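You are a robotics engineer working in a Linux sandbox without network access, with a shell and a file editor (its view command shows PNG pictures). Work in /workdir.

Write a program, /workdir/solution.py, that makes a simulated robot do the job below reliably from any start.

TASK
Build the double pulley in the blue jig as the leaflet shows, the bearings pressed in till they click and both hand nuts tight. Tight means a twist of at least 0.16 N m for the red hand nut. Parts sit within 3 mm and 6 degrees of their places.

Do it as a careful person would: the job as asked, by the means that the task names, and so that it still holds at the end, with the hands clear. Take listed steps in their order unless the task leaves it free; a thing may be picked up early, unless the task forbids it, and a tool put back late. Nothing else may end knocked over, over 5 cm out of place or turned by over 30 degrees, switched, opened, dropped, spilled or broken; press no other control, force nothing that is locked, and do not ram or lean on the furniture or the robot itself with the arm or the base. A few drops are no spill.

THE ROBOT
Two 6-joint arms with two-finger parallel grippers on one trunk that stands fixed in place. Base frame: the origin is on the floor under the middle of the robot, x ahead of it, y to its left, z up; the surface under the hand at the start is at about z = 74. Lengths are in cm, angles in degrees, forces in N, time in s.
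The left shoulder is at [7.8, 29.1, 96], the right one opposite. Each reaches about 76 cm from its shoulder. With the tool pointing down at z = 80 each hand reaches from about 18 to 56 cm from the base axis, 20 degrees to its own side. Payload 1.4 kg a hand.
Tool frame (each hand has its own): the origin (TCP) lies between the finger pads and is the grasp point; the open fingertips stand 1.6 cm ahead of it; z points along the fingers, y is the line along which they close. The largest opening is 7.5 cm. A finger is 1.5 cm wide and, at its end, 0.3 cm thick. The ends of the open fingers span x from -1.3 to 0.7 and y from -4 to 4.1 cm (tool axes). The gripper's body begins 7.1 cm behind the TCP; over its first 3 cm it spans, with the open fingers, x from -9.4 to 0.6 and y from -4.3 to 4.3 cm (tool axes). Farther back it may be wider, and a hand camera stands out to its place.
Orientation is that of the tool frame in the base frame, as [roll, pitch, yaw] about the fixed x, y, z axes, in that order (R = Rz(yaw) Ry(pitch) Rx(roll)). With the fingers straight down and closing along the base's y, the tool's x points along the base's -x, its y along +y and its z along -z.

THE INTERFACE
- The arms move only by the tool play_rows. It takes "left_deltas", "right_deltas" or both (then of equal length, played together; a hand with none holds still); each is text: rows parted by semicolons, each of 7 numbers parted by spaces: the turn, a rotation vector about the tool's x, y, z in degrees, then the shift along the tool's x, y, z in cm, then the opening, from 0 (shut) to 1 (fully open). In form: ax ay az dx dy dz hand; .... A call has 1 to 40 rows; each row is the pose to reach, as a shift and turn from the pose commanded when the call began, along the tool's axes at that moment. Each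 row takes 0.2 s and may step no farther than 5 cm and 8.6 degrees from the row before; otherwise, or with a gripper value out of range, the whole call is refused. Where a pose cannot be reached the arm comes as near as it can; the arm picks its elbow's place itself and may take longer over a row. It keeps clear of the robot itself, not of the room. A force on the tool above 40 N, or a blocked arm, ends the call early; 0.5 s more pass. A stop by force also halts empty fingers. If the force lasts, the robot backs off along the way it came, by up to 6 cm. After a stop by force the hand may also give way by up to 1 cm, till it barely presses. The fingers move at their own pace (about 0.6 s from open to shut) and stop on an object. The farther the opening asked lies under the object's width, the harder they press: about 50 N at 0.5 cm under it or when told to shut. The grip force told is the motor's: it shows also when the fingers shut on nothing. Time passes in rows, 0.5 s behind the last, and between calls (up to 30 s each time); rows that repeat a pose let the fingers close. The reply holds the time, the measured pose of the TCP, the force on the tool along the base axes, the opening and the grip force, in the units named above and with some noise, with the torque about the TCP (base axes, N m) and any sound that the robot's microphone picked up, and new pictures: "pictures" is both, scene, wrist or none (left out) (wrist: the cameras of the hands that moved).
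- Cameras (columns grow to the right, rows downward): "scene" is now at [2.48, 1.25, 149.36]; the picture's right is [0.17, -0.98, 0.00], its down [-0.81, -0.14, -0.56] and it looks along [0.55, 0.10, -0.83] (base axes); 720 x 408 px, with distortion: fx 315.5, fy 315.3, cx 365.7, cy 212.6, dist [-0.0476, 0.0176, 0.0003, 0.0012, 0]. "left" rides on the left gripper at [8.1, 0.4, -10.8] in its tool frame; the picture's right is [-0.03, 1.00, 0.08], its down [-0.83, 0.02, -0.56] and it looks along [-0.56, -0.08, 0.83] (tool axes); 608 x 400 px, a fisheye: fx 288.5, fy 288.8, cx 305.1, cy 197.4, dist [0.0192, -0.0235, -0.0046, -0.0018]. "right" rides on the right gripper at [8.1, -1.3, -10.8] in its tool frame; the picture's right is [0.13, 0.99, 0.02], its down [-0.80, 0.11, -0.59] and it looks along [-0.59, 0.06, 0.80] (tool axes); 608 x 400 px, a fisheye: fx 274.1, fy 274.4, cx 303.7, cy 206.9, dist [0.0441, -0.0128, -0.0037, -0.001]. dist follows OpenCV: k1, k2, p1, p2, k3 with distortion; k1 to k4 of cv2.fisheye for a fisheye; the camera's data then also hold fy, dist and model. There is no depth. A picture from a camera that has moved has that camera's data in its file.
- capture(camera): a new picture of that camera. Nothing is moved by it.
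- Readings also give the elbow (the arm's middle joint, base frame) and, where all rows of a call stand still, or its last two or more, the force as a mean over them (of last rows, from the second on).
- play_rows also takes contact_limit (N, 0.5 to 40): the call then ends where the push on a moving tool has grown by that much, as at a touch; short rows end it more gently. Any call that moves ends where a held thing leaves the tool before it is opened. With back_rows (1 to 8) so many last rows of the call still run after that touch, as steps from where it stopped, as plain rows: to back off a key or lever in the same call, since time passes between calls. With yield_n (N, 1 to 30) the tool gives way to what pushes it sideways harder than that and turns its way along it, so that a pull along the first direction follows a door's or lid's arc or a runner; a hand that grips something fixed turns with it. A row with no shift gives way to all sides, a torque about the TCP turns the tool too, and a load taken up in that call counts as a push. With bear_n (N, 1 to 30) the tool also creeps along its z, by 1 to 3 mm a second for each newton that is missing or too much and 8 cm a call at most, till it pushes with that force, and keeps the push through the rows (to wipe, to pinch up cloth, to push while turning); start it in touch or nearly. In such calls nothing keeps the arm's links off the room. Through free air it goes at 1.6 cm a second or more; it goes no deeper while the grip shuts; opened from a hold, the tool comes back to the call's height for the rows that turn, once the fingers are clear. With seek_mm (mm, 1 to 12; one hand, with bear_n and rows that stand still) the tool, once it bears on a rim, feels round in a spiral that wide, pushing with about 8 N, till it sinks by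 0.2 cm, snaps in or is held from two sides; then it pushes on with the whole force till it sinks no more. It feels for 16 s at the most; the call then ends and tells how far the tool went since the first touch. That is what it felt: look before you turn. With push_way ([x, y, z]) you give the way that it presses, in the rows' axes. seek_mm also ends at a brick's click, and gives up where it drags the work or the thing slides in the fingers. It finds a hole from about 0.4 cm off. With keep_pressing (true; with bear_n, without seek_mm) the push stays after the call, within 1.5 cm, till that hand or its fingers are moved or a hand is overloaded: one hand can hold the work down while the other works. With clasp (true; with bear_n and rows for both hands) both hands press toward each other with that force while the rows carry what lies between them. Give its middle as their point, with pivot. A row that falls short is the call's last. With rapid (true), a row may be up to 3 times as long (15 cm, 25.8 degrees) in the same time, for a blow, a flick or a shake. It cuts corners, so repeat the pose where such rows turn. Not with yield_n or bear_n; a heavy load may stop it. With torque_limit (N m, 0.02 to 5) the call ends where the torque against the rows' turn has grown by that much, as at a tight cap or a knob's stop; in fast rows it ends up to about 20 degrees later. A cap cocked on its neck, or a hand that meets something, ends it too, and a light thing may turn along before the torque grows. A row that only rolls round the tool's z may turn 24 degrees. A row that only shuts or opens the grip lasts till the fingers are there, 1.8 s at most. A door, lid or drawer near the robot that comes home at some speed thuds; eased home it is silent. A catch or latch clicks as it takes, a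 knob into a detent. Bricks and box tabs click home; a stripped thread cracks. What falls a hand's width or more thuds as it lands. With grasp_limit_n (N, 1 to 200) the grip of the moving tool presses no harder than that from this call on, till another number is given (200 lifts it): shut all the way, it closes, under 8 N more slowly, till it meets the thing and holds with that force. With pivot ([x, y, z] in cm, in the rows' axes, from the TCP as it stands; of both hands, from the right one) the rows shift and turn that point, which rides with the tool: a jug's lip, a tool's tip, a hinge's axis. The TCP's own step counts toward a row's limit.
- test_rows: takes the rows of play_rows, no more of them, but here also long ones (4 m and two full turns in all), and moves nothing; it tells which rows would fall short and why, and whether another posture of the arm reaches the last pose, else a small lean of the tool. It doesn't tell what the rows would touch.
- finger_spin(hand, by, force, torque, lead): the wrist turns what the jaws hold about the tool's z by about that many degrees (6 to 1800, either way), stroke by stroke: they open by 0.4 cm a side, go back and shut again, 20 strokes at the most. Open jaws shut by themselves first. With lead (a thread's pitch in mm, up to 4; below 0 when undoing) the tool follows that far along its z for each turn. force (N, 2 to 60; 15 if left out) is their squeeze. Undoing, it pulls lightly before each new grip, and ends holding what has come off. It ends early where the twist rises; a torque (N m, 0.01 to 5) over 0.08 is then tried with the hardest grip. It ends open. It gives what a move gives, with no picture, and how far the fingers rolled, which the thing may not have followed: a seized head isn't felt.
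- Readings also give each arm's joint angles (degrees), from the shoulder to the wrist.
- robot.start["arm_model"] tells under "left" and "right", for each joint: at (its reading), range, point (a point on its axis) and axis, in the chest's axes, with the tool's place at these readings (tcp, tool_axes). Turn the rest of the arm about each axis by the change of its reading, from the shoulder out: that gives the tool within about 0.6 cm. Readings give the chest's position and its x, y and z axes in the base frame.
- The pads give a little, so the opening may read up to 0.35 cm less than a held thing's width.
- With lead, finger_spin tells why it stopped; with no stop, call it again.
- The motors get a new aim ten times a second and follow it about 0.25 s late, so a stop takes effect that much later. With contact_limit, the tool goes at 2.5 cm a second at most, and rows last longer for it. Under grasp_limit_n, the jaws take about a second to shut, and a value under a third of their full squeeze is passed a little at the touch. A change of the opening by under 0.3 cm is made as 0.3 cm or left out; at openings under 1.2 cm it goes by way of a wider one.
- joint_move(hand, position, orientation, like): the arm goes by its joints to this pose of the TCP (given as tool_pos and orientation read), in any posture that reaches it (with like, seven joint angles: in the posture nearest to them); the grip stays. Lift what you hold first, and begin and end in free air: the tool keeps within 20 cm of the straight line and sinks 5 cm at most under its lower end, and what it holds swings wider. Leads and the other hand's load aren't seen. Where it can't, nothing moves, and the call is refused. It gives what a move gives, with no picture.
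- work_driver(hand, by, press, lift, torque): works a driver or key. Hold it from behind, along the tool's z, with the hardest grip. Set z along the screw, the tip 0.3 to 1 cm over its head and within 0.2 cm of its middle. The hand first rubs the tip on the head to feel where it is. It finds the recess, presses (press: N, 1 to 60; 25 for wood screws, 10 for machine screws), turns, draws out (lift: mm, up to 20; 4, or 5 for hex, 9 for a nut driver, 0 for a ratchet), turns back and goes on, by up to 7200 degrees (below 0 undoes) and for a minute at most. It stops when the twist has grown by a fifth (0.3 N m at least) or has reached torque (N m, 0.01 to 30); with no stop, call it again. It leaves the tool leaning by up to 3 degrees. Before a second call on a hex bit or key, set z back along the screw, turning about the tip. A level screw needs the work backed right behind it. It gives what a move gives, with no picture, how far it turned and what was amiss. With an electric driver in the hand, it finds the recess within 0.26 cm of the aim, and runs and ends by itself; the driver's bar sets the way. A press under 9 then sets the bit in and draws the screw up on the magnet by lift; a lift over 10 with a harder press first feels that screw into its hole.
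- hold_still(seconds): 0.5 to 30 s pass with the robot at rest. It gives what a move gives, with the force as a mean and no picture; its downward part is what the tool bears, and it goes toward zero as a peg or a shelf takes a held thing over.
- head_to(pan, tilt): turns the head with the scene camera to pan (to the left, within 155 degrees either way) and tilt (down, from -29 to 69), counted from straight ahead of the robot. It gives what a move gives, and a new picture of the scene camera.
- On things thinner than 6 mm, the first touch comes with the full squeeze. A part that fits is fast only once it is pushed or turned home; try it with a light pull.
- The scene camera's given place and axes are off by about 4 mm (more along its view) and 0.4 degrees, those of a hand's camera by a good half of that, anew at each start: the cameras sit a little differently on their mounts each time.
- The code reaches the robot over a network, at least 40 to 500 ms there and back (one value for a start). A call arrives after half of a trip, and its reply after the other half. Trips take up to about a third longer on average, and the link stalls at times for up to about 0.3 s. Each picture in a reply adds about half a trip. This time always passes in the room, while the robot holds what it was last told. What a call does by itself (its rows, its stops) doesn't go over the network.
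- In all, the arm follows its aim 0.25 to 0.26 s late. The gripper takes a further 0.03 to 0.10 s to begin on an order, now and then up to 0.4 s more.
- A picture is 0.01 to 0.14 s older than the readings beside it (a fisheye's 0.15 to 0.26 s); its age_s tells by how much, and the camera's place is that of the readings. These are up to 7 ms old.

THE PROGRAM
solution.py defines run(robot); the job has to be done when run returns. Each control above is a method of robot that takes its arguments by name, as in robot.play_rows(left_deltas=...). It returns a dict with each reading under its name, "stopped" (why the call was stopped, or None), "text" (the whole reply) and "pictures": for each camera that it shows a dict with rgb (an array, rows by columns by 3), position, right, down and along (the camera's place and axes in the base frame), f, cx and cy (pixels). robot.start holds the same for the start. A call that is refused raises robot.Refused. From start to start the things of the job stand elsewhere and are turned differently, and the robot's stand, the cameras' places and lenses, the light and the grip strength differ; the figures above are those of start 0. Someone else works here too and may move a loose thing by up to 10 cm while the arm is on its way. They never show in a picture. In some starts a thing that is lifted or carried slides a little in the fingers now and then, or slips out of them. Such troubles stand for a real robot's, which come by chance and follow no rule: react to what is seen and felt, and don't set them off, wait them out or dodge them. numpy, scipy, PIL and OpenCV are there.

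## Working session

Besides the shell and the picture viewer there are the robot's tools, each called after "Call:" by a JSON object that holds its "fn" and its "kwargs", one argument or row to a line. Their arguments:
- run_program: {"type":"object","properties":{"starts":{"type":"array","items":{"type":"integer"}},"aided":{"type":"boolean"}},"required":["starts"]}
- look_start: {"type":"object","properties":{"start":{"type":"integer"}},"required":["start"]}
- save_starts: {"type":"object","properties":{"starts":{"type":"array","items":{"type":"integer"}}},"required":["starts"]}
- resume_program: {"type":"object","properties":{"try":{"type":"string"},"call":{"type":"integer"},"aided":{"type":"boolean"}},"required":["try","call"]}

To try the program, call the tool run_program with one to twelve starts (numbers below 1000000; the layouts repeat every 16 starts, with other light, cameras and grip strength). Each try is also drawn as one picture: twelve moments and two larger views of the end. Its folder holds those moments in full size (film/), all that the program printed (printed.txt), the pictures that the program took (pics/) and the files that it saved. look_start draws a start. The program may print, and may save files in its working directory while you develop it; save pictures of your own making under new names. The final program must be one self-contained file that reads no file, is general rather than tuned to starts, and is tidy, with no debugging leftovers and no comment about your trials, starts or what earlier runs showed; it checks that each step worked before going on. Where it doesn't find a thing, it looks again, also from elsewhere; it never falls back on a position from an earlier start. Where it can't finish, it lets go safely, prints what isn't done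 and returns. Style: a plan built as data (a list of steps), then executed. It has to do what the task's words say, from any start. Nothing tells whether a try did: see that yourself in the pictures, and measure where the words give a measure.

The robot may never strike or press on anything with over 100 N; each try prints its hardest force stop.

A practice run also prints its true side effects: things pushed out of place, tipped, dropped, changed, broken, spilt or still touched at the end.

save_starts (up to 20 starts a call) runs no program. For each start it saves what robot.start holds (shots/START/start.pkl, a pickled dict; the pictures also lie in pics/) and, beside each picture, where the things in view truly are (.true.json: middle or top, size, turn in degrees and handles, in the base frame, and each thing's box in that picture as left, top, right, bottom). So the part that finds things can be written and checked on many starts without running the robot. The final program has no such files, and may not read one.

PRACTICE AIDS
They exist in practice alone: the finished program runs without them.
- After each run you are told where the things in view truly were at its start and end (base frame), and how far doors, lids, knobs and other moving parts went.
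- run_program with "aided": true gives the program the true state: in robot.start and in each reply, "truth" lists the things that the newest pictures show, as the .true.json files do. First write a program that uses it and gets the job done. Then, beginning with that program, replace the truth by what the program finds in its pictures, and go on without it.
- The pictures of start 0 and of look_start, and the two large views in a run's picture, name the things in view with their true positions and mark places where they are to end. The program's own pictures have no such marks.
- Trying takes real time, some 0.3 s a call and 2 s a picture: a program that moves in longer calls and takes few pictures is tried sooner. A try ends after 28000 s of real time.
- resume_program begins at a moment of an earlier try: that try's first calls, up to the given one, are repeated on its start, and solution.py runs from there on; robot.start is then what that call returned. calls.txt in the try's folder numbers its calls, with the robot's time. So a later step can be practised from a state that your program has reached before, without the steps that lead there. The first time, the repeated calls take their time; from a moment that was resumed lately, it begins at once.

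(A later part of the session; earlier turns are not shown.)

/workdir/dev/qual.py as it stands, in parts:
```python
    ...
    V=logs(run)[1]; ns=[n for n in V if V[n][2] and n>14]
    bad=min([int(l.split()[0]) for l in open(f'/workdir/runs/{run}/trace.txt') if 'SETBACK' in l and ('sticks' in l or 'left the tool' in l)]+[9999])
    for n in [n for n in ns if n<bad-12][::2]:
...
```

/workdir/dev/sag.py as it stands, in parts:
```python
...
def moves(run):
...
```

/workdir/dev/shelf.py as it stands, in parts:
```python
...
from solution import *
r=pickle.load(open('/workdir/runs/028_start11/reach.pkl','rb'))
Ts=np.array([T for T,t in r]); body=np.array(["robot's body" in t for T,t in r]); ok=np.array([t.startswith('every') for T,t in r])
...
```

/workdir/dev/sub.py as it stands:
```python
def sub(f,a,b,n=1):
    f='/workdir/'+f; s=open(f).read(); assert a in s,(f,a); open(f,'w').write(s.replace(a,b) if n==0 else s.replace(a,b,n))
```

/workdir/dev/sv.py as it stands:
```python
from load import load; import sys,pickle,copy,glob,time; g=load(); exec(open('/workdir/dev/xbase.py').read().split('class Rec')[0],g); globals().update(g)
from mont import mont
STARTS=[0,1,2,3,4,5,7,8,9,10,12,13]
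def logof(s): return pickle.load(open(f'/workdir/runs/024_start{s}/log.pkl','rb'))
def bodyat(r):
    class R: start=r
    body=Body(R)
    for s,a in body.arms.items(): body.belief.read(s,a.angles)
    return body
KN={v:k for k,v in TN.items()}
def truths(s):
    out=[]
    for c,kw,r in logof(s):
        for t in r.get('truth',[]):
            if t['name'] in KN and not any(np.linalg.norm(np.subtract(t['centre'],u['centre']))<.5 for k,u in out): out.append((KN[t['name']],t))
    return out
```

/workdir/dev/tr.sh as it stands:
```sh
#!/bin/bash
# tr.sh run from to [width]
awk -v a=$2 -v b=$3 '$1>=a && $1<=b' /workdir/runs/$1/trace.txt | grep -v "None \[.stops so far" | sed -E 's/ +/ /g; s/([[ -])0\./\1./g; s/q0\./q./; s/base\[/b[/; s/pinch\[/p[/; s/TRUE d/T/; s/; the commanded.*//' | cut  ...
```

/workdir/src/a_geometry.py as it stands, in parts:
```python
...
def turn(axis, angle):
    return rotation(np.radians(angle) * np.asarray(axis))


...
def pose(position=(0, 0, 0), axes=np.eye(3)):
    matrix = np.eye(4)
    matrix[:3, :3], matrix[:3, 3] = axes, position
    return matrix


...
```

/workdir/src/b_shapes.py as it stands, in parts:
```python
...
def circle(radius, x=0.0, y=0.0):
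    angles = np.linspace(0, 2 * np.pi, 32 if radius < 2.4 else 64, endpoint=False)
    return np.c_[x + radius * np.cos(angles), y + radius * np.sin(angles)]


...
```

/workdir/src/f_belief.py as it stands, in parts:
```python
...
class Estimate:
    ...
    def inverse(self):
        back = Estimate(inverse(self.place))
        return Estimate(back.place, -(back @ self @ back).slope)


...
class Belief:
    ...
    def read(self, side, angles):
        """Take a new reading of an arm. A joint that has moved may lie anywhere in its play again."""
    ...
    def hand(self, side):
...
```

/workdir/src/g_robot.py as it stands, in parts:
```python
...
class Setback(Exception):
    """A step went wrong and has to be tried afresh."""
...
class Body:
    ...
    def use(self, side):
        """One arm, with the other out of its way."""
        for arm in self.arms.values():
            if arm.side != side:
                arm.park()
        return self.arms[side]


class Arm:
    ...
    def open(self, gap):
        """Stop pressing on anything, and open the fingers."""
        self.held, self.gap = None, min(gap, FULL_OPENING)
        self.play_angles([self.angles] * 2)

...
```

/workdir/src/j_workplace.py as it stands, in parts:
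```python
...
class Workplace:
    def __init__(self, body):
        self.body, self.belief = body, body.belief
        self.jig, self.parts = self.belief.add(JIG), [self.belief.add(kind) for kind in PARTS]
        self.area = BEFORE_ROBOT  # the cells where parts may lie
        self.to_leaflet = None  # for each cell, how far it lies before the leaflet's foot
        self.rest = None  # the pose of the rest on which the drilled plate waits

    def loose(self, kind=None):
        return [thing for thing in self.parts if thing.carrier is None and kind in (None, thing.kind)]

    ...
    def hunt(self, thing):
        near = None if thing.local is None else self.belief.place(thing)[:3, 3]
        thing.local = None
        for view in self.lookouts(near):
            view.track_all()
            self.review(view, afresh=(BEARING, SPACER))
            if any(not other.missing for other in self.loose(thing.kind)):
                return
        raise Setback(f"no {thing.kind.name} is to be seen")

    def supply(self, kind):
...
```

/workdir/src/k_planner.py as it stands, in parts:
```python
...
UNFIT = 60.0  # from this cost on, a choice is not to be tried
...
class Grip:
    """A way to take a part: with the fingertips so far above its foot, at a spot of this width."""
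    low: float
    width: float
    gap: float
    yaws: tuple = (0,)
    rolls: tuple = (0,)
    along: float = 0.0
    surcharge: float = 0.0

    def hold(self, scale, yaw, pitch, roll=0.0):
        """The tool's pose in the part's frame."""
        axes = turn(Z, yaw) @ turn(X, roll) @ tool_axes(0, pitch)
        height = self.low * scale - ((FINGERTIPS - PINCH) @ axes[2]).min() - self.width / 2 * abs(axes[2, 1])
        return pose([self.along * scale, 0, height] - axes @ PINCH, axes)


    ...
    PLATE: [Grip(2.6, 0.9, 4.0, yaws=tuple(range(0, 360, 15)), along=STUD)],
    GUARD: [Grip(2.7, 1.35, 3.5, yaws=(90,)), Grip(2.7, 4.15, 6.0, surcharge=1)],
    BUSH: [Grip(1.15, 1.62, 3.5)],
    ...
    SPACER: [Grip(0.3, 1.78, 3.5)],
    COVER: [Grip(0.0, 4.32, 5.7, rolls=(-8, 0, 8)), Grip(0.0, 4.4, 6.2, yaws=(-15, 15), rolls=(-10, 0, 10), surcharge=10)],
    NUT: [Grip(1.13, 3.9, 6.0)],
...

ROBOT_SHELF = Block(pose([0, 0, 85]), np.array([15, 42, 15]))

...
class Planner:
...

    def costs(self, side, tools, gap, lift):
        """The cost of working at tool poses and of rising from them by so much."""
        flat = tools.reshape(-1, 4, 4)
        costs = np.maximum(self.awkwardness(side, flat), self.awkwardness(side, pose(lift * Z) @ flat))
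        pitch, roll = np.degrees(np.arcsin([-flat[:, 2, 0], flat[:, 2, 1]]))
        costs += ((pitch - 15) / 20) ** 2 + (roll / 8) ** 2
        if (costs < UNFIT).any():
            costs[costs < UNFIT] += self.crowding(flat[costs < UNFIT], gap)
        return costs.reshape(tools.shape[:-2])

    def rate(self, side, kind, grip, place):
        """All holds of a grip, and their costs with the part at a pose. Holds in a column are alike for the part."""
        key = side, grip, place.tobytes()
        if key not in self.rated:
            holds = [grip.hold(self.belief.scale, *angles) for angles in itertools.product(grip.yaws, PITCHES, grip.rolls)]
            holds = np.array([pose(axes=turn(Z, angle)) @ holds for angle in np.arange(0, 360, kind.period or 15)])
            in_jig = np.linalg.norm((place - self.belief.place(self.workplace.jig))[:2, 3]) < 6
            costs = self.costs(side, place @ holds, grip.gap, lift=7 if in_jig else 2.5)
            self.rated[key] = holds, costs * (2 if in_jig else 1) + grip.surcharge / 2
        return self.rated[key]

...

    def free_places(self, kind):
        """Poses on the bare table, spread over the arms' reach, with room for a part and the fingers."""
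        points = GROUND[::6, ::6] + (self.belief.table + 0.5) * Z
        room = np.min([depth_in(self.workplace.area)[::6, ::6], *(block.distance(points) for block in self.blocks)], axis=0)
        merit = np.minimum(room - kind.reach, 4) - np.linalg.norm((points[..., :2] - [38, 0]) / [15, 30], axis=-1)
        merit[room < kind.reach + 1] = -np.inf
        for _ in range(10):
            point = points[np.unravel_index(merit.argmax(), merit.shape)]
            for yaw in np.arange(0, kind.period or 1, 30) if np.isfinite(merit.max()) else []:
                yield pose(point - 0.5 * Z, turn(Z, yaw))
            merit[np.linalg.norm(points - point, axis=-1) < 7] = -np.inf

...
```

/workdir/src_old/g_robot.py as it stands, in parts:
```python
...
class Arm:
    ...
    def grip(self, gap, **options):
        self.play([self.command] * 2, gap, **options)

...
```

```bash
cd /workdir && cat src/i_search.py; cat dev/dry.py | head -50; cat dev/sub.py
```

```text
# --------------------------------------------------------------------------------------
# Searching a picture for things whose place is not known.
# --------------------------------------------------------------------------------------

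CELL = 0.25
GROUND = np.stack(np.meshgrid(np.arange(10, 96, CELL), np.arange(-85, 75, CELL), 0, indexing="ij"), axis=-1)[:, :, 0]
BEFORE_ROBOT = (np.abs(GROUND[..., :2] - [52, -5]) < [18, 45]).all(axis=-1)


def blurred(image, width):
    return cv2.GaussianBlur(np.asarray(image, np.float32), (0, 0), width / CELL)


def depth_in(mask):
    """How far each cell lies inside a region of the ground."""
    return CELL * cv2.distanceTransform(mask.astype(np.uint8), cv2.DIST_L2, 5)


def cells(points):
    index = np.round((points[..., :2] - GROUND[0, 0, :2]) / CELL).astype(int)
    return tuple(np.moveaxis(np.clip(index, 0, np.array(GROUND.shape[:2]) - 1), -1, 0))


def ramp(values, zero, one):
    return np.clip((values - zero) / (one - zero), 0, 1)


def stencils(kind, yaw):
    """Weights for the mean over a kind's footprint, and for that over a ring around it."""
    outline = kind.outline @ turn(Z, yaw)[:2, :2].T / CELL
    half = int(np.abs(outline).max() + 3 / CELL)
    inside = cv2.fillPoly(np.zeros((2 * half + 1,) * 2, np.uint8), [np.int32(16 * (outline[:, ::-1] + half))], 1, shift=4)
    ring = np.abs(depth_in(inside == 0) - 0.9 - 0.35 * kind.waist) < 0.4
    return np.float32(inside / inside.sum()), np.float32(ring / ring.sum())


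class Chart:
    """A picture laid out flat on the table top, with its colours measured against the bare table's."""

    def __init__(self, view, area):
        self.view, self.belief, self.area, self.eye = view, view.belief, area, view.eye().place
        points = apply(inverse(self.eye), GROUND + self.belief.table * Z)
        pixels, self.rays = view.picture.project(points), unit(points)
        self.shown = view.picture.contains(pixels) & (points[..., 2] > 0) & (self.rays @ self.eye[2, :3] < -0.35)
        self.hide(view.solids([thing for thing in self.belief.things if not thing.missing]) + view.gripper())
        colours = np.log(view.picture.colours(pixels) + 15)
        red, green, blue = np.moveaxis(colours - self.table_colours(colours), -1, 0)
        light, red, yellow = (red + green + blue) / 3, red - green, green - blue
        tint = np.hypot(red, yellow)
        self.bare = (blurred(tint, 0.3) < 0.05) & (np.abs(light + 0.17) < 0.25) & self.shown
        steel = ramp(red - yellow + 0.2 * np.maximum(light, 0), 0.04, 0.09) * ramp(tint, 0.35, 0.25) * ramp(light, -0.9, -0.7)
        self.cues = {
            JIG: ramp(-red - yellow, 0.15, 0.4),
            WHEEL: ramp(light, -0.2, -0.45) * ramp(tint, 0.35, 0.25),
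            NUT: ramp(red - 0.3 * yellow, 0.25, 0.6),
            GUARD: ramp(red, 0.15, 0.35) * ramp(yellow, 0.0, 0.15),
            PLATE: steel,
            COVER: steel,
            BUSH: ramp(yellow, 0.06, 0.2) * ramp(red - yellow, 0.15, 0.0),
            BEARING: ramp(red, 0.03, 0.15) * ramp(blurred(red - yellow, 0.6), -0.02, 0.03),
            SPACER: ramp(np.maximum(light + red - yellow, np.abs(light - blurred(light, 1))), 0.04, 0.15) * ramp(tint, 0.3, 0.15),
        }

    def table_colours(self, colours):
        """The colour that bare table has, or would have, in each cell: that of the large even patches near by."""
        changes = np.linalg.norm(np.gradient(blurred(colours, 0.3), axis=(0, 1)), axis=(0, 3))
        even = self.shown & (changes < 3.5 * np.percentile(np.r_[changes[self.shown & self.area], 0], 30))
        count, patches = cv2.connectedComponents(cv2.erode(np.uint8(even), None), connectivity=4)
        within = np.bincount(patches[self.area & (patches > 0)], minlength=count)
        plain = (within == within.max()) | (within > np.maximum(100 / CELL ** 2, 0.6 * np.bincount(patches.ravel())))
        sums = np.dstack([colours, np.ones(patches.shape)]) * plain[patches, None]
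        sums = blurred(sums, 3.0) + 0.01 * sums.mean(axis=(0, 1))
        return sums[..., :3] / sums[..., 3:]

    def covered(self, solids):
        return (cast(solids, self.rays.reshape(-1, 3))[1] >= 0).reshape(self.shown.shape)

    def hide(self, solids):
        self.shown &= depth_in(~self.covered(solids)) > 0.3

    def table_top(self, fringe):
        """The bare table and what lies on it, without the floor or anything large, nor the fringe of these."""
        strange = ~self.bare & self.shown
        large = depth_in(depth_in(strange) < 7) < 7.5
        for _ in range(int(fringe / CELL)):
            large |= strange & (depth_in(~large) < 1.5 * CELL)
        _, regions = cv2.connectedComponents(np.uint8(~large & (depth_in(~self.bare) < 12)))
        return regions == 1 + np.bincount(regions[self.area & self.bare], minlength=2)[1:].argmax()

    def against(self, kind):
        """What speaks against a kind when it shows around it: its own colour, or for small parts anything at all."""
        return np.float32(self.shown * np.maximum(self.cues[kind], 1.3 * ~self.bare * (kind.reach < 1.5)))

    def spots(self, kind):
        """The few poses on the table at which the colours suit a kind best."""
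        yaws, cue = np.arange(0, kind.period or 1, 10), np.float32(self.cues[kind] * self.shown)
        scores = np.array([cv2.filter2D(cue, -1, footprint) - 0.7 * cv2.filter2D(self.against(kind), -1, ring)
                           for footprint, ring in (stencils(kind, yaw) for yaw in yaws)])
        best = blurred(scores.max(axis=0), 0.1 + 0.15 * kind.waist ** 2) * self.area
        eye = self.eye[:3, 3] - self.belief.table * Z
        for _ in range(4):
            cell = np.unravel_index(best.argmax(), best.shape)
            if best[cell] < 0.2:
                return
            for height in {0, kind.raised}:
                position = GROUND[cell] + (eye - GROUND[cell]) * (height + kind.waist) / eye[2] - kind.waist * Z
                for yaw in [yaws[scores[(..., *cell)].argmax()]] if kind.reach > 5 else yaws[::2]:
                    yield pose(position, turn(Z, yaw))
            best[np.linalg.norm(GROUND - GROUND[cell], axis=-1) < 1 + min(kind.reach, 3)] = 0

    def merit(self, thing, spot):
        """How well a thing, fitted near a spot, explains the edges and the colours there."""
        with self.belief.supposing():
            self.belief.lay(thing, spot)
            self.view.track(thing)
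            away = depth_in(~self.covered(self.view.solids([thing])))
        inside, ring, sighting = away == 0, np.abs(away - 0.8) < 0.4, self.view.seen[thing]
        colours = ((self.cues[thing.kind] * self.shown * self.area)[inside].sum() / (1 + (0.3 + 0.7 * self.shown)[inside].sum())
                   - self.against(thing.kind)[ring].sum() / (1 + self.shown[ring].sum()))
        edges = (sighting.quality * sighting.count + 0.4 * 30) / (sighting.count + 30) if sighting else 0.3
        return min(colours, 0.65) + edges

    def find(self, thing):
        """Put a missing thing where it shows best, if it shows well enough anywhere."""
        spots = list(self.spots(thing.kind))
        merits = [self.merit(thing, spot) for spot in spots]
        self.view.seen[thing] = None
        if spots and max(merits) > (0.85 if thing.kind.faint and thing.kind.reach < 2 else 1.05):
            self.belief.lay(thing, spots[np.argmax(merits)])
            self.view.track(thing)
            self.hide(self.view.solids([thing]))
            thing.missing = False

    def find_missing(self):
        for kind in self.cues:
            for thing in self.belief.things:
                if thing.kind is kind and thing.missing:
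                    self.find(thing)


from sv import *
for s in [int(a) for a in sys.argv[1:]] or STARTS:
    r=logof(s)[2][2]; t0=time.time()
    class R:
        start=r; Refused=KeyError
        def capture(camera): return r
    f=Fitter(R); w=f.workplace; b=f.belief; v=View(f.body,'scene'); w.chart_table(Chart(v,BEFORE_ROBOT)); w.rest=b.relative(w.parts[2],None).place; out=[]
    def show(c,tag=''):
        A=b.place(c.thing)@c.hold; out.append(f"{tag}{c.thing.kind.name[:2]}{c.side[0].upper()}{np.degrees(np.arcsin(-A[2,0])):.0f}:{c.cost:.0f}"+(f'>{c.goal[0,3]:.0f},{c.goal[1,3]:.0f}' if tag else ''))
        b.put(c.thing,None,Estimate(inverse(b.place(None))@c.goal))
    for t in w.loose():
        if t.missing or t.kind is PLATE: continue
        now,later=Planner(w),Planner(w,True); p=b.place(t)
        if later.carry(t,p,p).cost>now.carry(t,p,p).cost+12: show(now.relay(t,f.seat(t.kind,0),later),'G')
    for st in build_plan():
        if st.action is not Fitter.fit: continue
        kind,stud=st.arguments
        for i in range(3):
            ts=[t for t in w.loose(kind) if not t.missing]
            if not ts: out.append('MISS'+kind.name[:2]); break
            P=Planner(w); seat=f.seat(kind,stud,SEATS[kind].height+SEATS[kind].fall); d=min((P.carry(t,b.place(t),seat) for t in ts),key=lambda c:c.cost); rl=P.relay(d.thing,seat,P)
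            if d.cost<=rl.cost: show(d); b.hand_over(d.thing,f.base); f.fitted[kind,stud]=d.thing; break
            show(rl,'*')
    P=Planner(w); print(s,f'{time.time()-t0:.0f}s',*out,'|',*[f'{x[0]:.0f}{x[1][0]}{x[2]}' for stud in BOTH for sp in (144,72) for x in [P.sweep(f.seat(NUT,stud),GRIPS[NUT][0],sp)]])
def sub(f,a,b,n=1):
    f='/workdir/'+f; s=open(f).read(); assert a in s,(f,a); open(f,'w').write(s.replace(a,b) if n==0 else s.replace(a,b,n))
```

```bash
cd /workdir && dev/tr.sh 027_start10 36 52 110; dev/tr.sh 027_start13 270 330 125 | head -30
```

```text
37 enter r stud1 q.81/1.3/361 b[.10 -.14 3.20] y0.2 t0.1 p[-3.48 -3.11 3.49] op0.84 F-3 T[-.6 -.2 .1] t1
39 enter r stud1 q.84/1.1/349 b[.23 -.36 2.31] y0.0 t0.7 p[-3.54 -3.08 3.49] op0.84 F-2 T[-.5 -.2 .0] t0
41 enter r stud1 q.71/1.5/349 b[.22 .22 2.34] y0.4 t1.2 p[-3.45 -3.12 3.47] op0.84 F-1 T[-.5 -.2 .0] t2
43 enter r stud1 q.82/0.9/351 b[-.01 -.04 3.07] y0.1 t0.1 p[-3.50 -3.12 3.47] op0.84 F-3 T[-.5 -.2 .0] t0
45 enter r stud1 q.83/2.1/353 b[.07 -.37 2.29] y-.1 t0.6 p[-3.48 -3.11 3.56] op0.84 F-1 T[-.4 -.2 .1] t1
47 enter r stud1 q.77/3.5/327 b[-.47 -.34 2.08] y0.0 t2.4 p[-3.35 -3.08 3.67] op0.84 F-1 T[-.4 -.1 -.0] t3
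49 slide_do r stud1 q.80/1.3/364 b[.01 -.44 2.25] y-.1 t1.1 p[-3.51 -3.07 3.53] op0.84 F-1 T[-.4 -.2 .0] t1
52 confirm r stud1 q.79/3.8/381 b[-.25 -.26 2.10] y0.4 t2.4 p[-3.27 -3.16 10.41] op4.03 F-1 T[-.5 -.3 .1] t3
52 STEP stand the guard on its pins cpu 22 scale .961
52 take guar2 right cost 1.1 pitch 25 roll 0 at [34.02 -33.91] q [ -3 12 144 2 13 26] to [55.34 -16.43] [18 53
270 confirm l bear6 q.87/1.9/61 b[-4.62 -.05 3.27] y-30.6 t4.9 p[-.53 .07 6.65] op4.03 F-1 T[-.2 -.4 .4] t5
270 STEP press the first bearing in till it clicks cpu 66 scale .998
270 sweep 0 (4.972724916800766, 'left', 15, -12)
272 press l stud1 q.66/1.3/78 b[-.03 -.06 1.93] y-.8 t0.4 p[-.32 4.09 10.76] op2.83 F0 T[-.2 -.3 .3] t0
274 press l stud1 q.63/1.2/100 b[-.02 -.06 1.93] y-.7 t0.4 p[-.92 4.61 5.18] op2.83 F-0 T[-.2 -.3 .3] t0
276 press l stud1 q.62/2.2/101 b[-.02 -.07 1.93] y-.8 t0.5 p[-.63 4.37 5.68] op2.83 F-0 T[-.2 -.3 .3] t0
281 >> play_rows None ['heard: snap']
285 confirm l bear11 q.88/0.8/59 b[4.58 .02 2.62] y-59.2 t0.2 p[.28 .03 7.74] op2.83 F-2 T[-.1 -.3 .3] t0
285 STEP press the second bearing in till it clicks cpu 68 scale .998
285 sweep 0 (5.767327411864174, 'left', 20, -12)
287 press l stud1 q.59/1.6/98 b[-.04 -.05 1.93] y-.9 t0.5 p[1.66 -4.53 10.57] op2.83 F-1 T[-.2 -.3 .3] t0
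289 press l stud1 q.66/2.3/120 b[-.01 -.05 1.93] y-.7 t0.4 p[1.46 -4.67 5.92] op2.83 F-0 T[-.2 -.3 .3] t0
291 press l stud1 q.66/2.2/126 b[-.01 -.06 1.93] y-.7 t0.5 p[1.00 -4.38 5.20] op2.83 F-1 T[-.2 -.3 .3] t0
293 press l stud1 q.64/2.0/121 b[.00 -.04 1.93] y-.7 t0.5 p[1.71 -4.58 5.88] op2.83 F-0 T[-.2 -.3 .3] t0
295 press l stud1 q.65/2.0/117 b[-.01 -.04 1.93] y-.7 t0.5 p[1.42 -4.38 5.87] op2.83 F-0 T[-.2 -.3 .3] t0
306 SETBACK the bearing did not click
307 sweep 0 (6.130871523507519, 'left', 25, -24)
309 press l stud1 q.57/1.6/96 b[-.01 -.02 1.93] y-.7 t0.5 p[2.08 -4.41 10.01] op2.83 F0 T[-.2 -.3 .3] t0 !bear6:0.15/2
311 press l stud1 q.59/1.8/124 b[.01 -.05 1.93] y-.6 t0.5 p[2.13 -4.15 5.58] op2.83 F-0 T[-.2 -.3 .3] t0 !bear6:0.07/1
313 press l stud1 q.61/1.8/122 b[.02 -.04 1.93] y-.6 t0.5 p[2.46 -4.08 5.83] op2.83 F0 T[-.2 -.2 .3] t0 !bear6:0.07/2
315 press l stud1 q.56/2.2/128 b[.02 -.05 1.93] y-.4 t0.5 p[2.21 -4.06 5.57] op2.83 F-0 T[-.2 -.2 .3] t0 !bear6:0.06/2
326 SETBACK the bearing did not click
327 sweep 0 (6.161495285908137, 'left', 25, -24)
329 press l stud1 q.59/1.3/100 b[.02 -.04 1.93] y-.8 t0.5 p[2.17 -4.32 9.97] op2.83 F0 T[-.2 -.2 .3] t0 !bear6:0.14/2
```

```bash
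cd /workdir && cat > dev/steps.py <<'E'
import sys,re,glob
# steps.py 'runglob' 'step words' [who] : positions in base for each look within the step
for d in sorted(glob.glob('/workdir/runs/'+sys.argv[1])):
    on=False; out=[]
    try: L=open(d+'/trace.txt').read().split('\n')
    except: continue
    for l in L:
        if ' STEP ' in l:
            on=sys.argv[2] in l
            if on and out: out.append('||')
        elif on:
            m=re.match(r'\d+\s+(\w+).*base\[(\S+) (\S+) (\S+)\] y(\S+) t(\S+)',l)
            if m and m.group(1)[:5] in (sys.argv[3:] or ('enter','slide','confi')):
                x,y,z,yw,t=map(float,m.groups()[1:]); x-=round(x/4.6)*4.6
                out.append(f"{m.group(1)[0] if m.group(1)!='enter' else ''}({x*10:.1f},{y*10:.1f},{z:.2f}"+(f" t{t:.0f})" if t>1.4 else ')'))
            elif 'SETBACK' in l: out.append('SB')
            elif ' rub' in l: out.append('R')
    if out: print(d.split('/')[-1][1:].replace('_start','/'),''.join(out).replace('0.','.'))
E
python3 dev/steps.py '02[67]*' 'lay the studded'
```

```text
26/0 (-2.2,-.5,3.15)s(-1.0,-1.0,1.96)c(-.7,-.8,1.93)
26/1 (-.2,2.9,2.75)(-1.6,-.6,3.05)s(-.5,-.4,2.04)c(-1.1,-.2,1.95)
26/2 (-1.3,1.3,2.95)(3.2,-.8,3.18)(-.7,-1.9,2.82)(-1.0,-.6,2.88)(-.6,-.3,2.89)SBSB(-1.0,2.8,2.97)(-2.5,-.7,3.21)s(-1.1,-.6,1.93)c(-1.0,-.2,1.90)
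26/3 (1.7,-.1,2.80)(.1,.2,2.71)s(-.5,-.4,2.03)c(-.4,-.5,1.98)
26/4 (-1.4,.7,2.73)s(1.4,-.7,1.96)c(.9,-.8,1.94)
26/5 (-.6,-.8,2.63)(-.2,1.6,2.83)s(1.8,-.1,1.99)c(1.9,-.4,1.87)
26/7 (-.6,2.6,2.78)s(.8,-.2,2.01)c(-.9,-1.9,1.83)
26/8 (-1.8,-.7,2.68)s(.4,-.3,1.98)c(.6,-1.0,1.95)
27/10 (-.1,-2.7,2.91)(1.0,-1.4,3.20)(2.3,-3.6,2.31)(2.2,2.2,2.34)(-.1,-.4,3.07)(.7,-3.7,2.29)(-4.7,-3.4,2.08 t2)s(.1,-4.4,2.25)c(-2.5,-2.6,2.10 t2)
27/11 (-.0,1.2,3.09)(-1.4,-1.2,2.52)(.1,-.1,1.96)s(-.3,-.1,1.98)c(-1.2,-.8,1.78)
27/12 (-.4,2.3,3.02)(-.6,-.7,1.97)s(-.9,-1.3,1.95)c(-.7,-1.3,1.93)
27/13 (-2.7,2.7,3.35)(-3.0,-.5,3.36)(.5,1.4,2.88)(-.7,.3,2.31)(.5,.0,2.04)s(.7,-.5,2.08)c(-.9,-.9,1.85)
27/14 (.8,2.9,3.05)(2.3,1.5,3.10)(1.0,.2,1.99)s(-.0,-.1,2.10)c(-.8,-1.1,1.83)
27/15 (.1,1.0,3.17)(.8,2.2,2.67)(.1,-.1,1.99)s(-.6,.3,2.13)c(-.4,.1,1.98)
27/19 (1.3,.2,2.99)(.5,-.6,2.06)s(.5,-1.2,2.06)c(.2,-1.1,1.95)
27/9 (-.3,2.8,2.87)(1.3,.1,3.09)(.5,.1,1.96)s(.0,-.1,1.91)c(.0,-.2,1.89)
```

```bash
cd /workdir && cat dev/sag.py | head -40
```

```text
import sys,pickle,numpy as np; sys.path.insert(0,'/workdir')
import solution as S
from scipy.spatial.transform import Rotation as R
def rd(r,s): return S.pose(r[s+'_tool_pos'],R.from_euler('xyz',r[s+'_orientation'],True).as_matrix())
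def moves(run):
    log,_,st=pickle.load(open(f'/workdir/runs/{run}/log.pkl','rb'))
    cmd={s:rd(st,s) for s in S.SHOULDERS}; last=dict(cmd); out=[]
    for n,(name,kw,r) in enumerate(log):
        if name=='joint_move': cmd[kw['hand']]=last[kw['hand']]
        if name!='play_rows': continue
        s='left' if 'left_deltas' in kw else 'right'; rows=np.array([x.split() for x in kw[s+'_deltas'].split(';')],float)
        cmd[s]=cmd[s]@S.pose(rows[-1,3:6],S.rotation(np.radians(rows[-1,:3])))
        if r['stopped'] or 'out of reach' in r['text']: cmd[s]=rd(r,s)
        else: out.append(dict(n=n+1,s=s,c=S.joint_angles(s,cmd[s]),q=S.joint_angles(s,rd(r,s)),q0=S.joint_angles(s,last[s]),dp=(rd(r,s)-cmd[s])[:3,3],grip=rows[-1,6],rows=len(rows)))
        last[s]=rd(r,s)
    return out
if __name__=='__main__':
  for run in sys.argv[1:]:
    M=moves(run)
    for s in S.SHOULDERS:
        m=[x for x in M if x['s']==s and x['grip']>0.3 and x['rows']>3]
        if len(m)<8: continue
        e=np.array([x['q']-x['c'] for x in m]); dp=np.array([x['dp'] for x in m])
        print(run[-7:],s[0],len(m),'mean',e.mean(0),'sd',e.std(0),'dz',f"{dp[:,2].mean():.2f} {dp[:,2].std():.2f}")
```

```bash
cd /workdir/dev && cat > sag2.py <<'E'
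from sag import *
import glob
np.set_printoptions(formatter={'float':lambda v:f'{v:5.2f}'})
allm=[]
for d in sorted(glob.glob('/workdir/runs/02[67]*')):
    run=d.split('/')[-1]; M=moves(run)
    for s in S.SHOULDERS:
        m=[x for x in M if x['s']==s and x['grip']>0.3 and 3<x['rows']<12 and np.abs(x['c']-x['q0']).max()<6]
        if len(m)<12: continue
        e=np.array([x['q']-x['c'] for x in m]); dq=np.array([x['c']-x['q0'] for x in m]); sg=np.sign(dq)
        print(run[-7:],s[0],len(m),'over',(e*sg).mean(0),'mean',e.mean(0),'sd',e.std(0))
        allm+=m
e=np.array([x['q']-x['c'] for x in allm]); dq=np.array([x['c']-x['q0'] for x in allm]); q=np.array([x['q'] for x in allm])
for j in range(4):
  for lo,hi in ((-9,-1),(-1,-.3),(-.3,-.1),(-.1,0),(0,.1),(.1,.3),(.3,1),(1,9)):
    k=(dq[:,j]>lo)&(dq[:,j]<=hi); print(f'[{lo},{hi}] {k.sum()} {e[k,j].mean():.2f}±{e[k,j].std():.2f}',end=' ')
  print()
E
python3 sag2.py
```

```text
_start1 l 29 over [-0.04 -0.16  0.07 -0.16 -0.02  0.03] mean [ 0.04 -0.13  0.02  0.16 -0.00 -0.04] sd [ 0.12  0.32  0.23  0.33  0.11  0.09]
_start1 r 15 over [-0.03 -0.07  0.09 -0.01 -0.08  0.05] mean [ 0.08  0.01  0.13 -0.03 -0.10 -0.00] sd [ 0.09  0.13  0.24  0.21  0.17  0.09]
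_start2 r 58 over [-0.22 -0.71  0.04 -0.49 -0.11 -0.02] mean [ 0.23  0.99 -0.04 -0.65  0.11  0.05] sd [ 0.13  0.18  0.14  0.26  0.14  0.09]
_start3 r 17 over [-0.01  0.06 -0.07 -0.24 -0.03 -0.01] mean [-0.01  0.10 -0.14  0.30 -0.03  0.06] sd [ 0.10  0.12  0.24  0.22  0.11  0.11]
_start4 r 31 over [-0.05  0.02  0.03 -0.08 -0.05 -0.01] mean [ 0.03  0.14 -0.08  0.13  0.06  0.04] sd [ 0.09  0.14  0.27  0.25  0.13  0.09]
_start5 r 64 over [-0.05 -0.08 -0.20 -0.83 -0.58 -0.07] mean [ 0.03 -0.09 -0.23  0.84  0.66  0.07] sd [ 0.14  0.30  0.46  1.20  0.97  0.23]
_start7 r 30 over [-0.16 -0.22 -0.01 -0.05 -0.05 -0.04] mean [ 0.00  0.09  0.14 -0.18 -0.02 -0.04] sd [ 0.20  0.34  0.19  0.30  0.13  0.12]
start10 r 79 over [-0.08  0.06 -0.01  0.04 -0.09 -0.03] mean [ 0.06  0.12 -0.16  0.14  0.08  0.06] sd [ 0.10  0.21  0.42  0.31  0.16  0.17]
start12 l 36 over [-0.06 -0.02  0.00  0.00 -0.00 -0.03] mean [ 0.08 -0.00  0.12 -0.07  0.08  0.08] sd [ 0.10  0.20  0.36  0.29  0.11  0.13]
start12 r 31 over [-0.20  0.06 -0.17 -0.12 -0.32 -0.23] mean [-0.18  0.15  0.34 -0.21  0.31 -0.27] sd [ 0.21  0.15  0.35  0.30  0.21  0.34]
start13 l 26 over [-0.02 -0.04  0.10 -0.07 -0.04 -0.01] mean [-0.07 -0.08  0.07  0.08 -0.05 -0.06] sd [ 0.10  0.19  0.31  0.24  0.13  0.11]
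start14 l 20 over [-0.01  0.02 -0.09  0.01 -0.03  0.08] mean [ 0.01 -0.01  0.17 -0.03  0.01  0.06] sd [ 0.08  0.12  0.27  0.21  0.08  0.16]
start14 r 15 over [-0.02  0.03  0.08  0.00 -0.08  0.02] mean [ 0.04  0.21 -0.15  0.08  0.05  0.03] sd [ 0.10  0.10  0.26  0.26  0.12  0.11]
start15 l 51 over [-0.07  0.09  0.13  0.06 -0.07 -0.07] mean [ 0.05  0.12 -0.06  0.06  0.09  0.08] sd [ 0.11  0.16  0.29  0.23  0.12  0.21]
start19 r 24 over [-0.06  0.02  0.10  0.05 -0.06 -0.00] mean [ 0.02  0.07  0.12 -0.02 -0.08  0.03] sd [ 0.10  0.12  0.19  0.22  0.12  0.11]
_start9 l 63 over [-0.07 -0.02 -0.05  0.03 -0.13 -0.03] mean [ 0.08 -0.03  0.07 -0.03  0.14  0.03] sd [ 0.11  0.17  0.32  0.31  0.16  0.15]
_start9 r 15 over [-0.04 -0.11  0.02 -0.07 -0.07 -0.05] mean [ 0.02  0.17  0.08 -0.11 -0.12 -0.01] sd [ 0.10  0.24  0.26  0.26  0.12  0.14]
[-9,-1] 16 0.19±0.11 [-1,-0.3] 87 0.17±0.15 [-0.3,-0.1] 200 0.09±0.11 [-0.1,0] 107 0.04±0.11 [0,0.1] 82 -0.04±0.12 [0.1,0.3] 86 -0.05±0.15 [0.3,1] 16 -0.06±0.12 [1,9] 10 -0.24±0.04 
[-9,-1] 47 0.80±0.32 [-1,-0.3] 61 0.35±0.46 [-0.3,-0.1] 63 0.06±0.10 [-0.1,0] 41 0.04±0.11 [0,0.1] 31 0.07±0.14 [0.1,0.3] 67 0.08±0.25 [0.3,1] 132 -0.04±0.26 [1,9] 162 0.09±0.32 
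[-9,-1] 40 -0.00±0.37 [-1,-0.3] 118 0.08±0.37 [-0.3,-0.1] 93 -0.06±0.31 [-0.1,0] 51 -0.07±0.24 [0,0.1] 47 -0.02±0.25 [0.1,0.3] 40 0.05±0.34 [0.3,1] 133 -0.06±0.41 [1,9] 82 0.03±0.33 
[-9,-1] 190 0.32±0.84 [-1,-0.3] 38 0.15±0.30 [-0.3,-0.1] 51 -0.08±0.30 [-0.1,0] 42 -0.08±0.33 [0,0.1] 26 0.01±0.16 [0.1,0.3] 49 0.03±0.36 [0.3,1] 163 -0.14±0.41 [1,9] 45 -0.22±0.31 
```

```bash
cd /workdir/dev && cat > sag3.py <<'E'
from sag import *
import glob,re
np.set_printoptions(formatter={'float':lambda v:f'{v:5.2f}'},linewidth=200)
allm=[]
for d in sorted(glob.glob('/workdir/runs/02[67]*')):
    run=d.split('/')[-1]; M=moves(run)
    who={int(l.split()[0]):l.split()[1] for l in open(d+'/trace.txt') if 'pinch[' in l}
    for i,x in enumerate(M):
        x['run']=run; x['who']=who.get(x['n']+1); x['c0']=M[i-1]['c']
    allm+=[x for x in M if x['who'] in('close_in','press') and x['rows']<14 and run!='026_start2']
e=np.array([x['q']-x['c'] for x in allm]); dq=np.array([x['c']-x['q0'] for x in allm]); q=np.array([x['q'] for x in allm]); e0=np.array([x['q0']-x['c0'] for x in allm])
print(len(e))
import matplotlib; matplotlib.use('Agg')
E
python3 sag3.py 2>&1 | tail -1; cat >> sag3.py <<'E'
E
sed -i '$d' sag3.py; cat >> sag3.py <<'E'
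import cv2
im=np.full((600,1200,3),255,np.uint8)
for k,j in enumerate((1,2,3)):
  for r,xv in enumerate((np.arcsinh(dq[:,j]*3)/4,e0[:,j]/0.8)):
    cx,cy=200+400*k,150+300*r
    cv2.line(im,(cx-190,cy),(cx+190,cy),(0,0,0)); cv2.line(im,(cx,cy-140),(cx,cy+140),(0,0,0))
    for a,b,qq in zip(xv,e[:,j],q[:,2]): cv2.circle(im,(int(cx+190*a),int(cy-140*b)),2,(255,0,0) if qq>90 else (0,0,255),-1)
cv2.imwrite('v0.png',im)
E
python3 sag3.py
```

```text
ModuleNotFoundError: No module named 'matplotlib'
636
```

View /workdir/dev/v0.png

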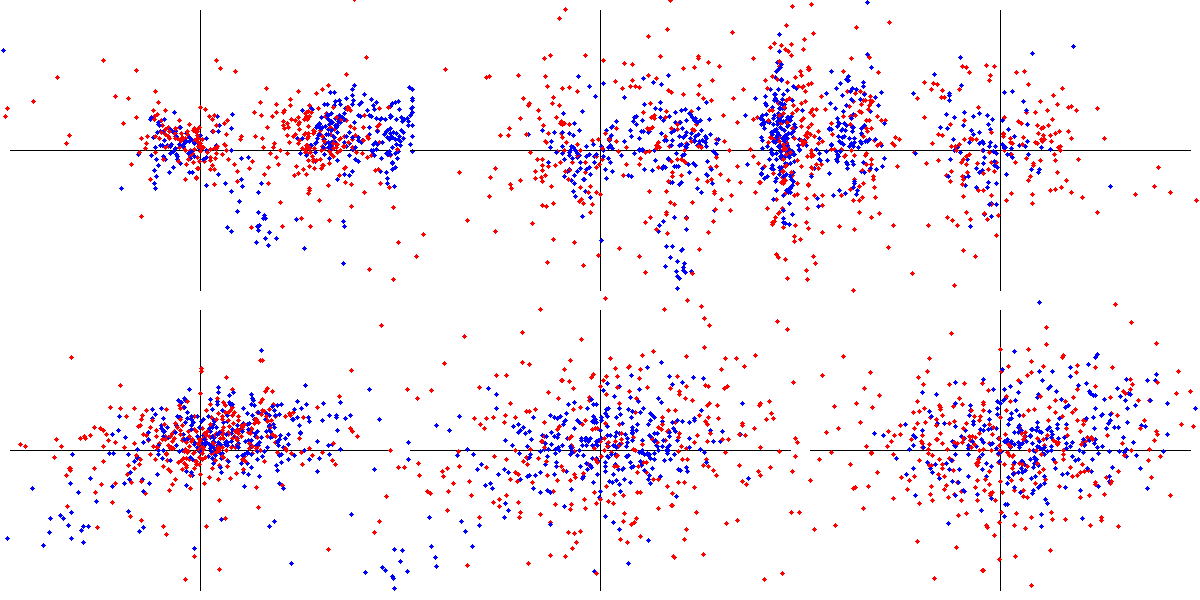

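```bash
cd /workdir/dev && cp -r ../src ../dev/src_027 && python3 - <<'E'
from sub import sub
# planner
sub('src/k_planner.py','np.array([15, 42, 15])','np.array([18, 42, 15])')
sub('src/k_planner.py','''    along: float = 0.0
    surcharge: float = 0.0
''','''    along: float = 0.0
    makeshift: bool = False  # good only for moving the part to a better place on the table
''')
sub('src/k_planner.py','Grip(2.7, 4.15, 6.0, surcharge=1)','Grip(2.7, 4.15, 6.0)')
sub('src/k_planner.py','rolls=(-10, 0, 10), surcharge=10)','rolls=(-10, 0, 10), makeshift=True)')
sub('src/k_planner.py','''            self.rated[key] = holds, costs * (2 if in_jig else 1) + grip.surcharge / 2
''','''            self.rated[key] = holds, 2 * costs + UNFIT * grip.makeshift if in_jig else costs + 5 * grip.makeshift
''')
sub('src/k_planner.py','''        costs += ((pitch - 15) / 20) ** 2 + (roll / 8) ** 2
''','''        costs += ((pitch - 15) / 20) ** 2 + (roll / 8) ** 2 + self.staleness(flat)
''')
sub('src/k_planner.py','''    def costs(self, side, tools, gap, lift):''','''    def staleness(self, tools):
        """The cost of being like a tool pose that was tried in vain."""
        gaps = (tools[:, None] - np.reshape(self.workplace.failed, (-1, 4, 4))) / [0.4, 0.4, 0.4, 4]
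        return 4 * np.exp(-np.square(gaps).sum(axis=(2, 3))).sum(axis=1)

    def costs(self, side, tools, gap, lift):''')
sub('src/k_planner.py','''    def free_places(self, kind):''','''    def leave(self, arm, places, lift):
        """The cost and the best of some poses, or of those that look the same, for the thing in a hand."""
        yaws = np.arange(0, 360, arm.held.kind.period or 10)
        places = np.array([[place @ pose(axes=turn(Z, yaw)) for yaw in yaws] for place in places])
        costs = np.array([self.costs(arm.side, alike @ inverse(arm.load), arm.grip.gap, lift) for alike in places])
        return costs.min(), places[np.unravel_index(costs.argmin(), costs.shape)]

    def free_places(self, kind):''')
sub('src/j_workplace.py','''        self.rest = None  # the pose of the rest on which the drilled plate waits
''','''        self.rest = None  # the pose of the rest on which the drilled plate waits
        self.failed = []  # the tool poses with which the present step has been tried in vain
''')
sub('src/j_workplace.py','''            if any(not other.missing for other in self.loose(thing.kind)):
                return
        raise Setback(f"no {thing.kind.name} is to be seen")
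''','''            if not any(other.missing for other in self.loose(thing.kind)[:count]):
                return
''') if 0 else None
E
grep -n "held_width\|surcharge" ../src/*.py
```

```text
../src/g_robot.py:58:        self.held, self.held_width = None, 0.0
../src/l_skills.py:51:        return arm.held is not None and arm.opening > arm.held_width - 0.45
../src/l_skills.py:92:        arm.held, arm.held_width, pinch = thing, arm.opening, pose(apply(arm.place, PINCH))
../src/l_skills.py:108:        thing = self.release(arm, None, arm.held_width + 2.0)
../src/l_skills.py:320:                costs = [planner.costs(arm.side, place @ inverse(arm.load), arm.held_width + 2, 2.5) for place in places]
```

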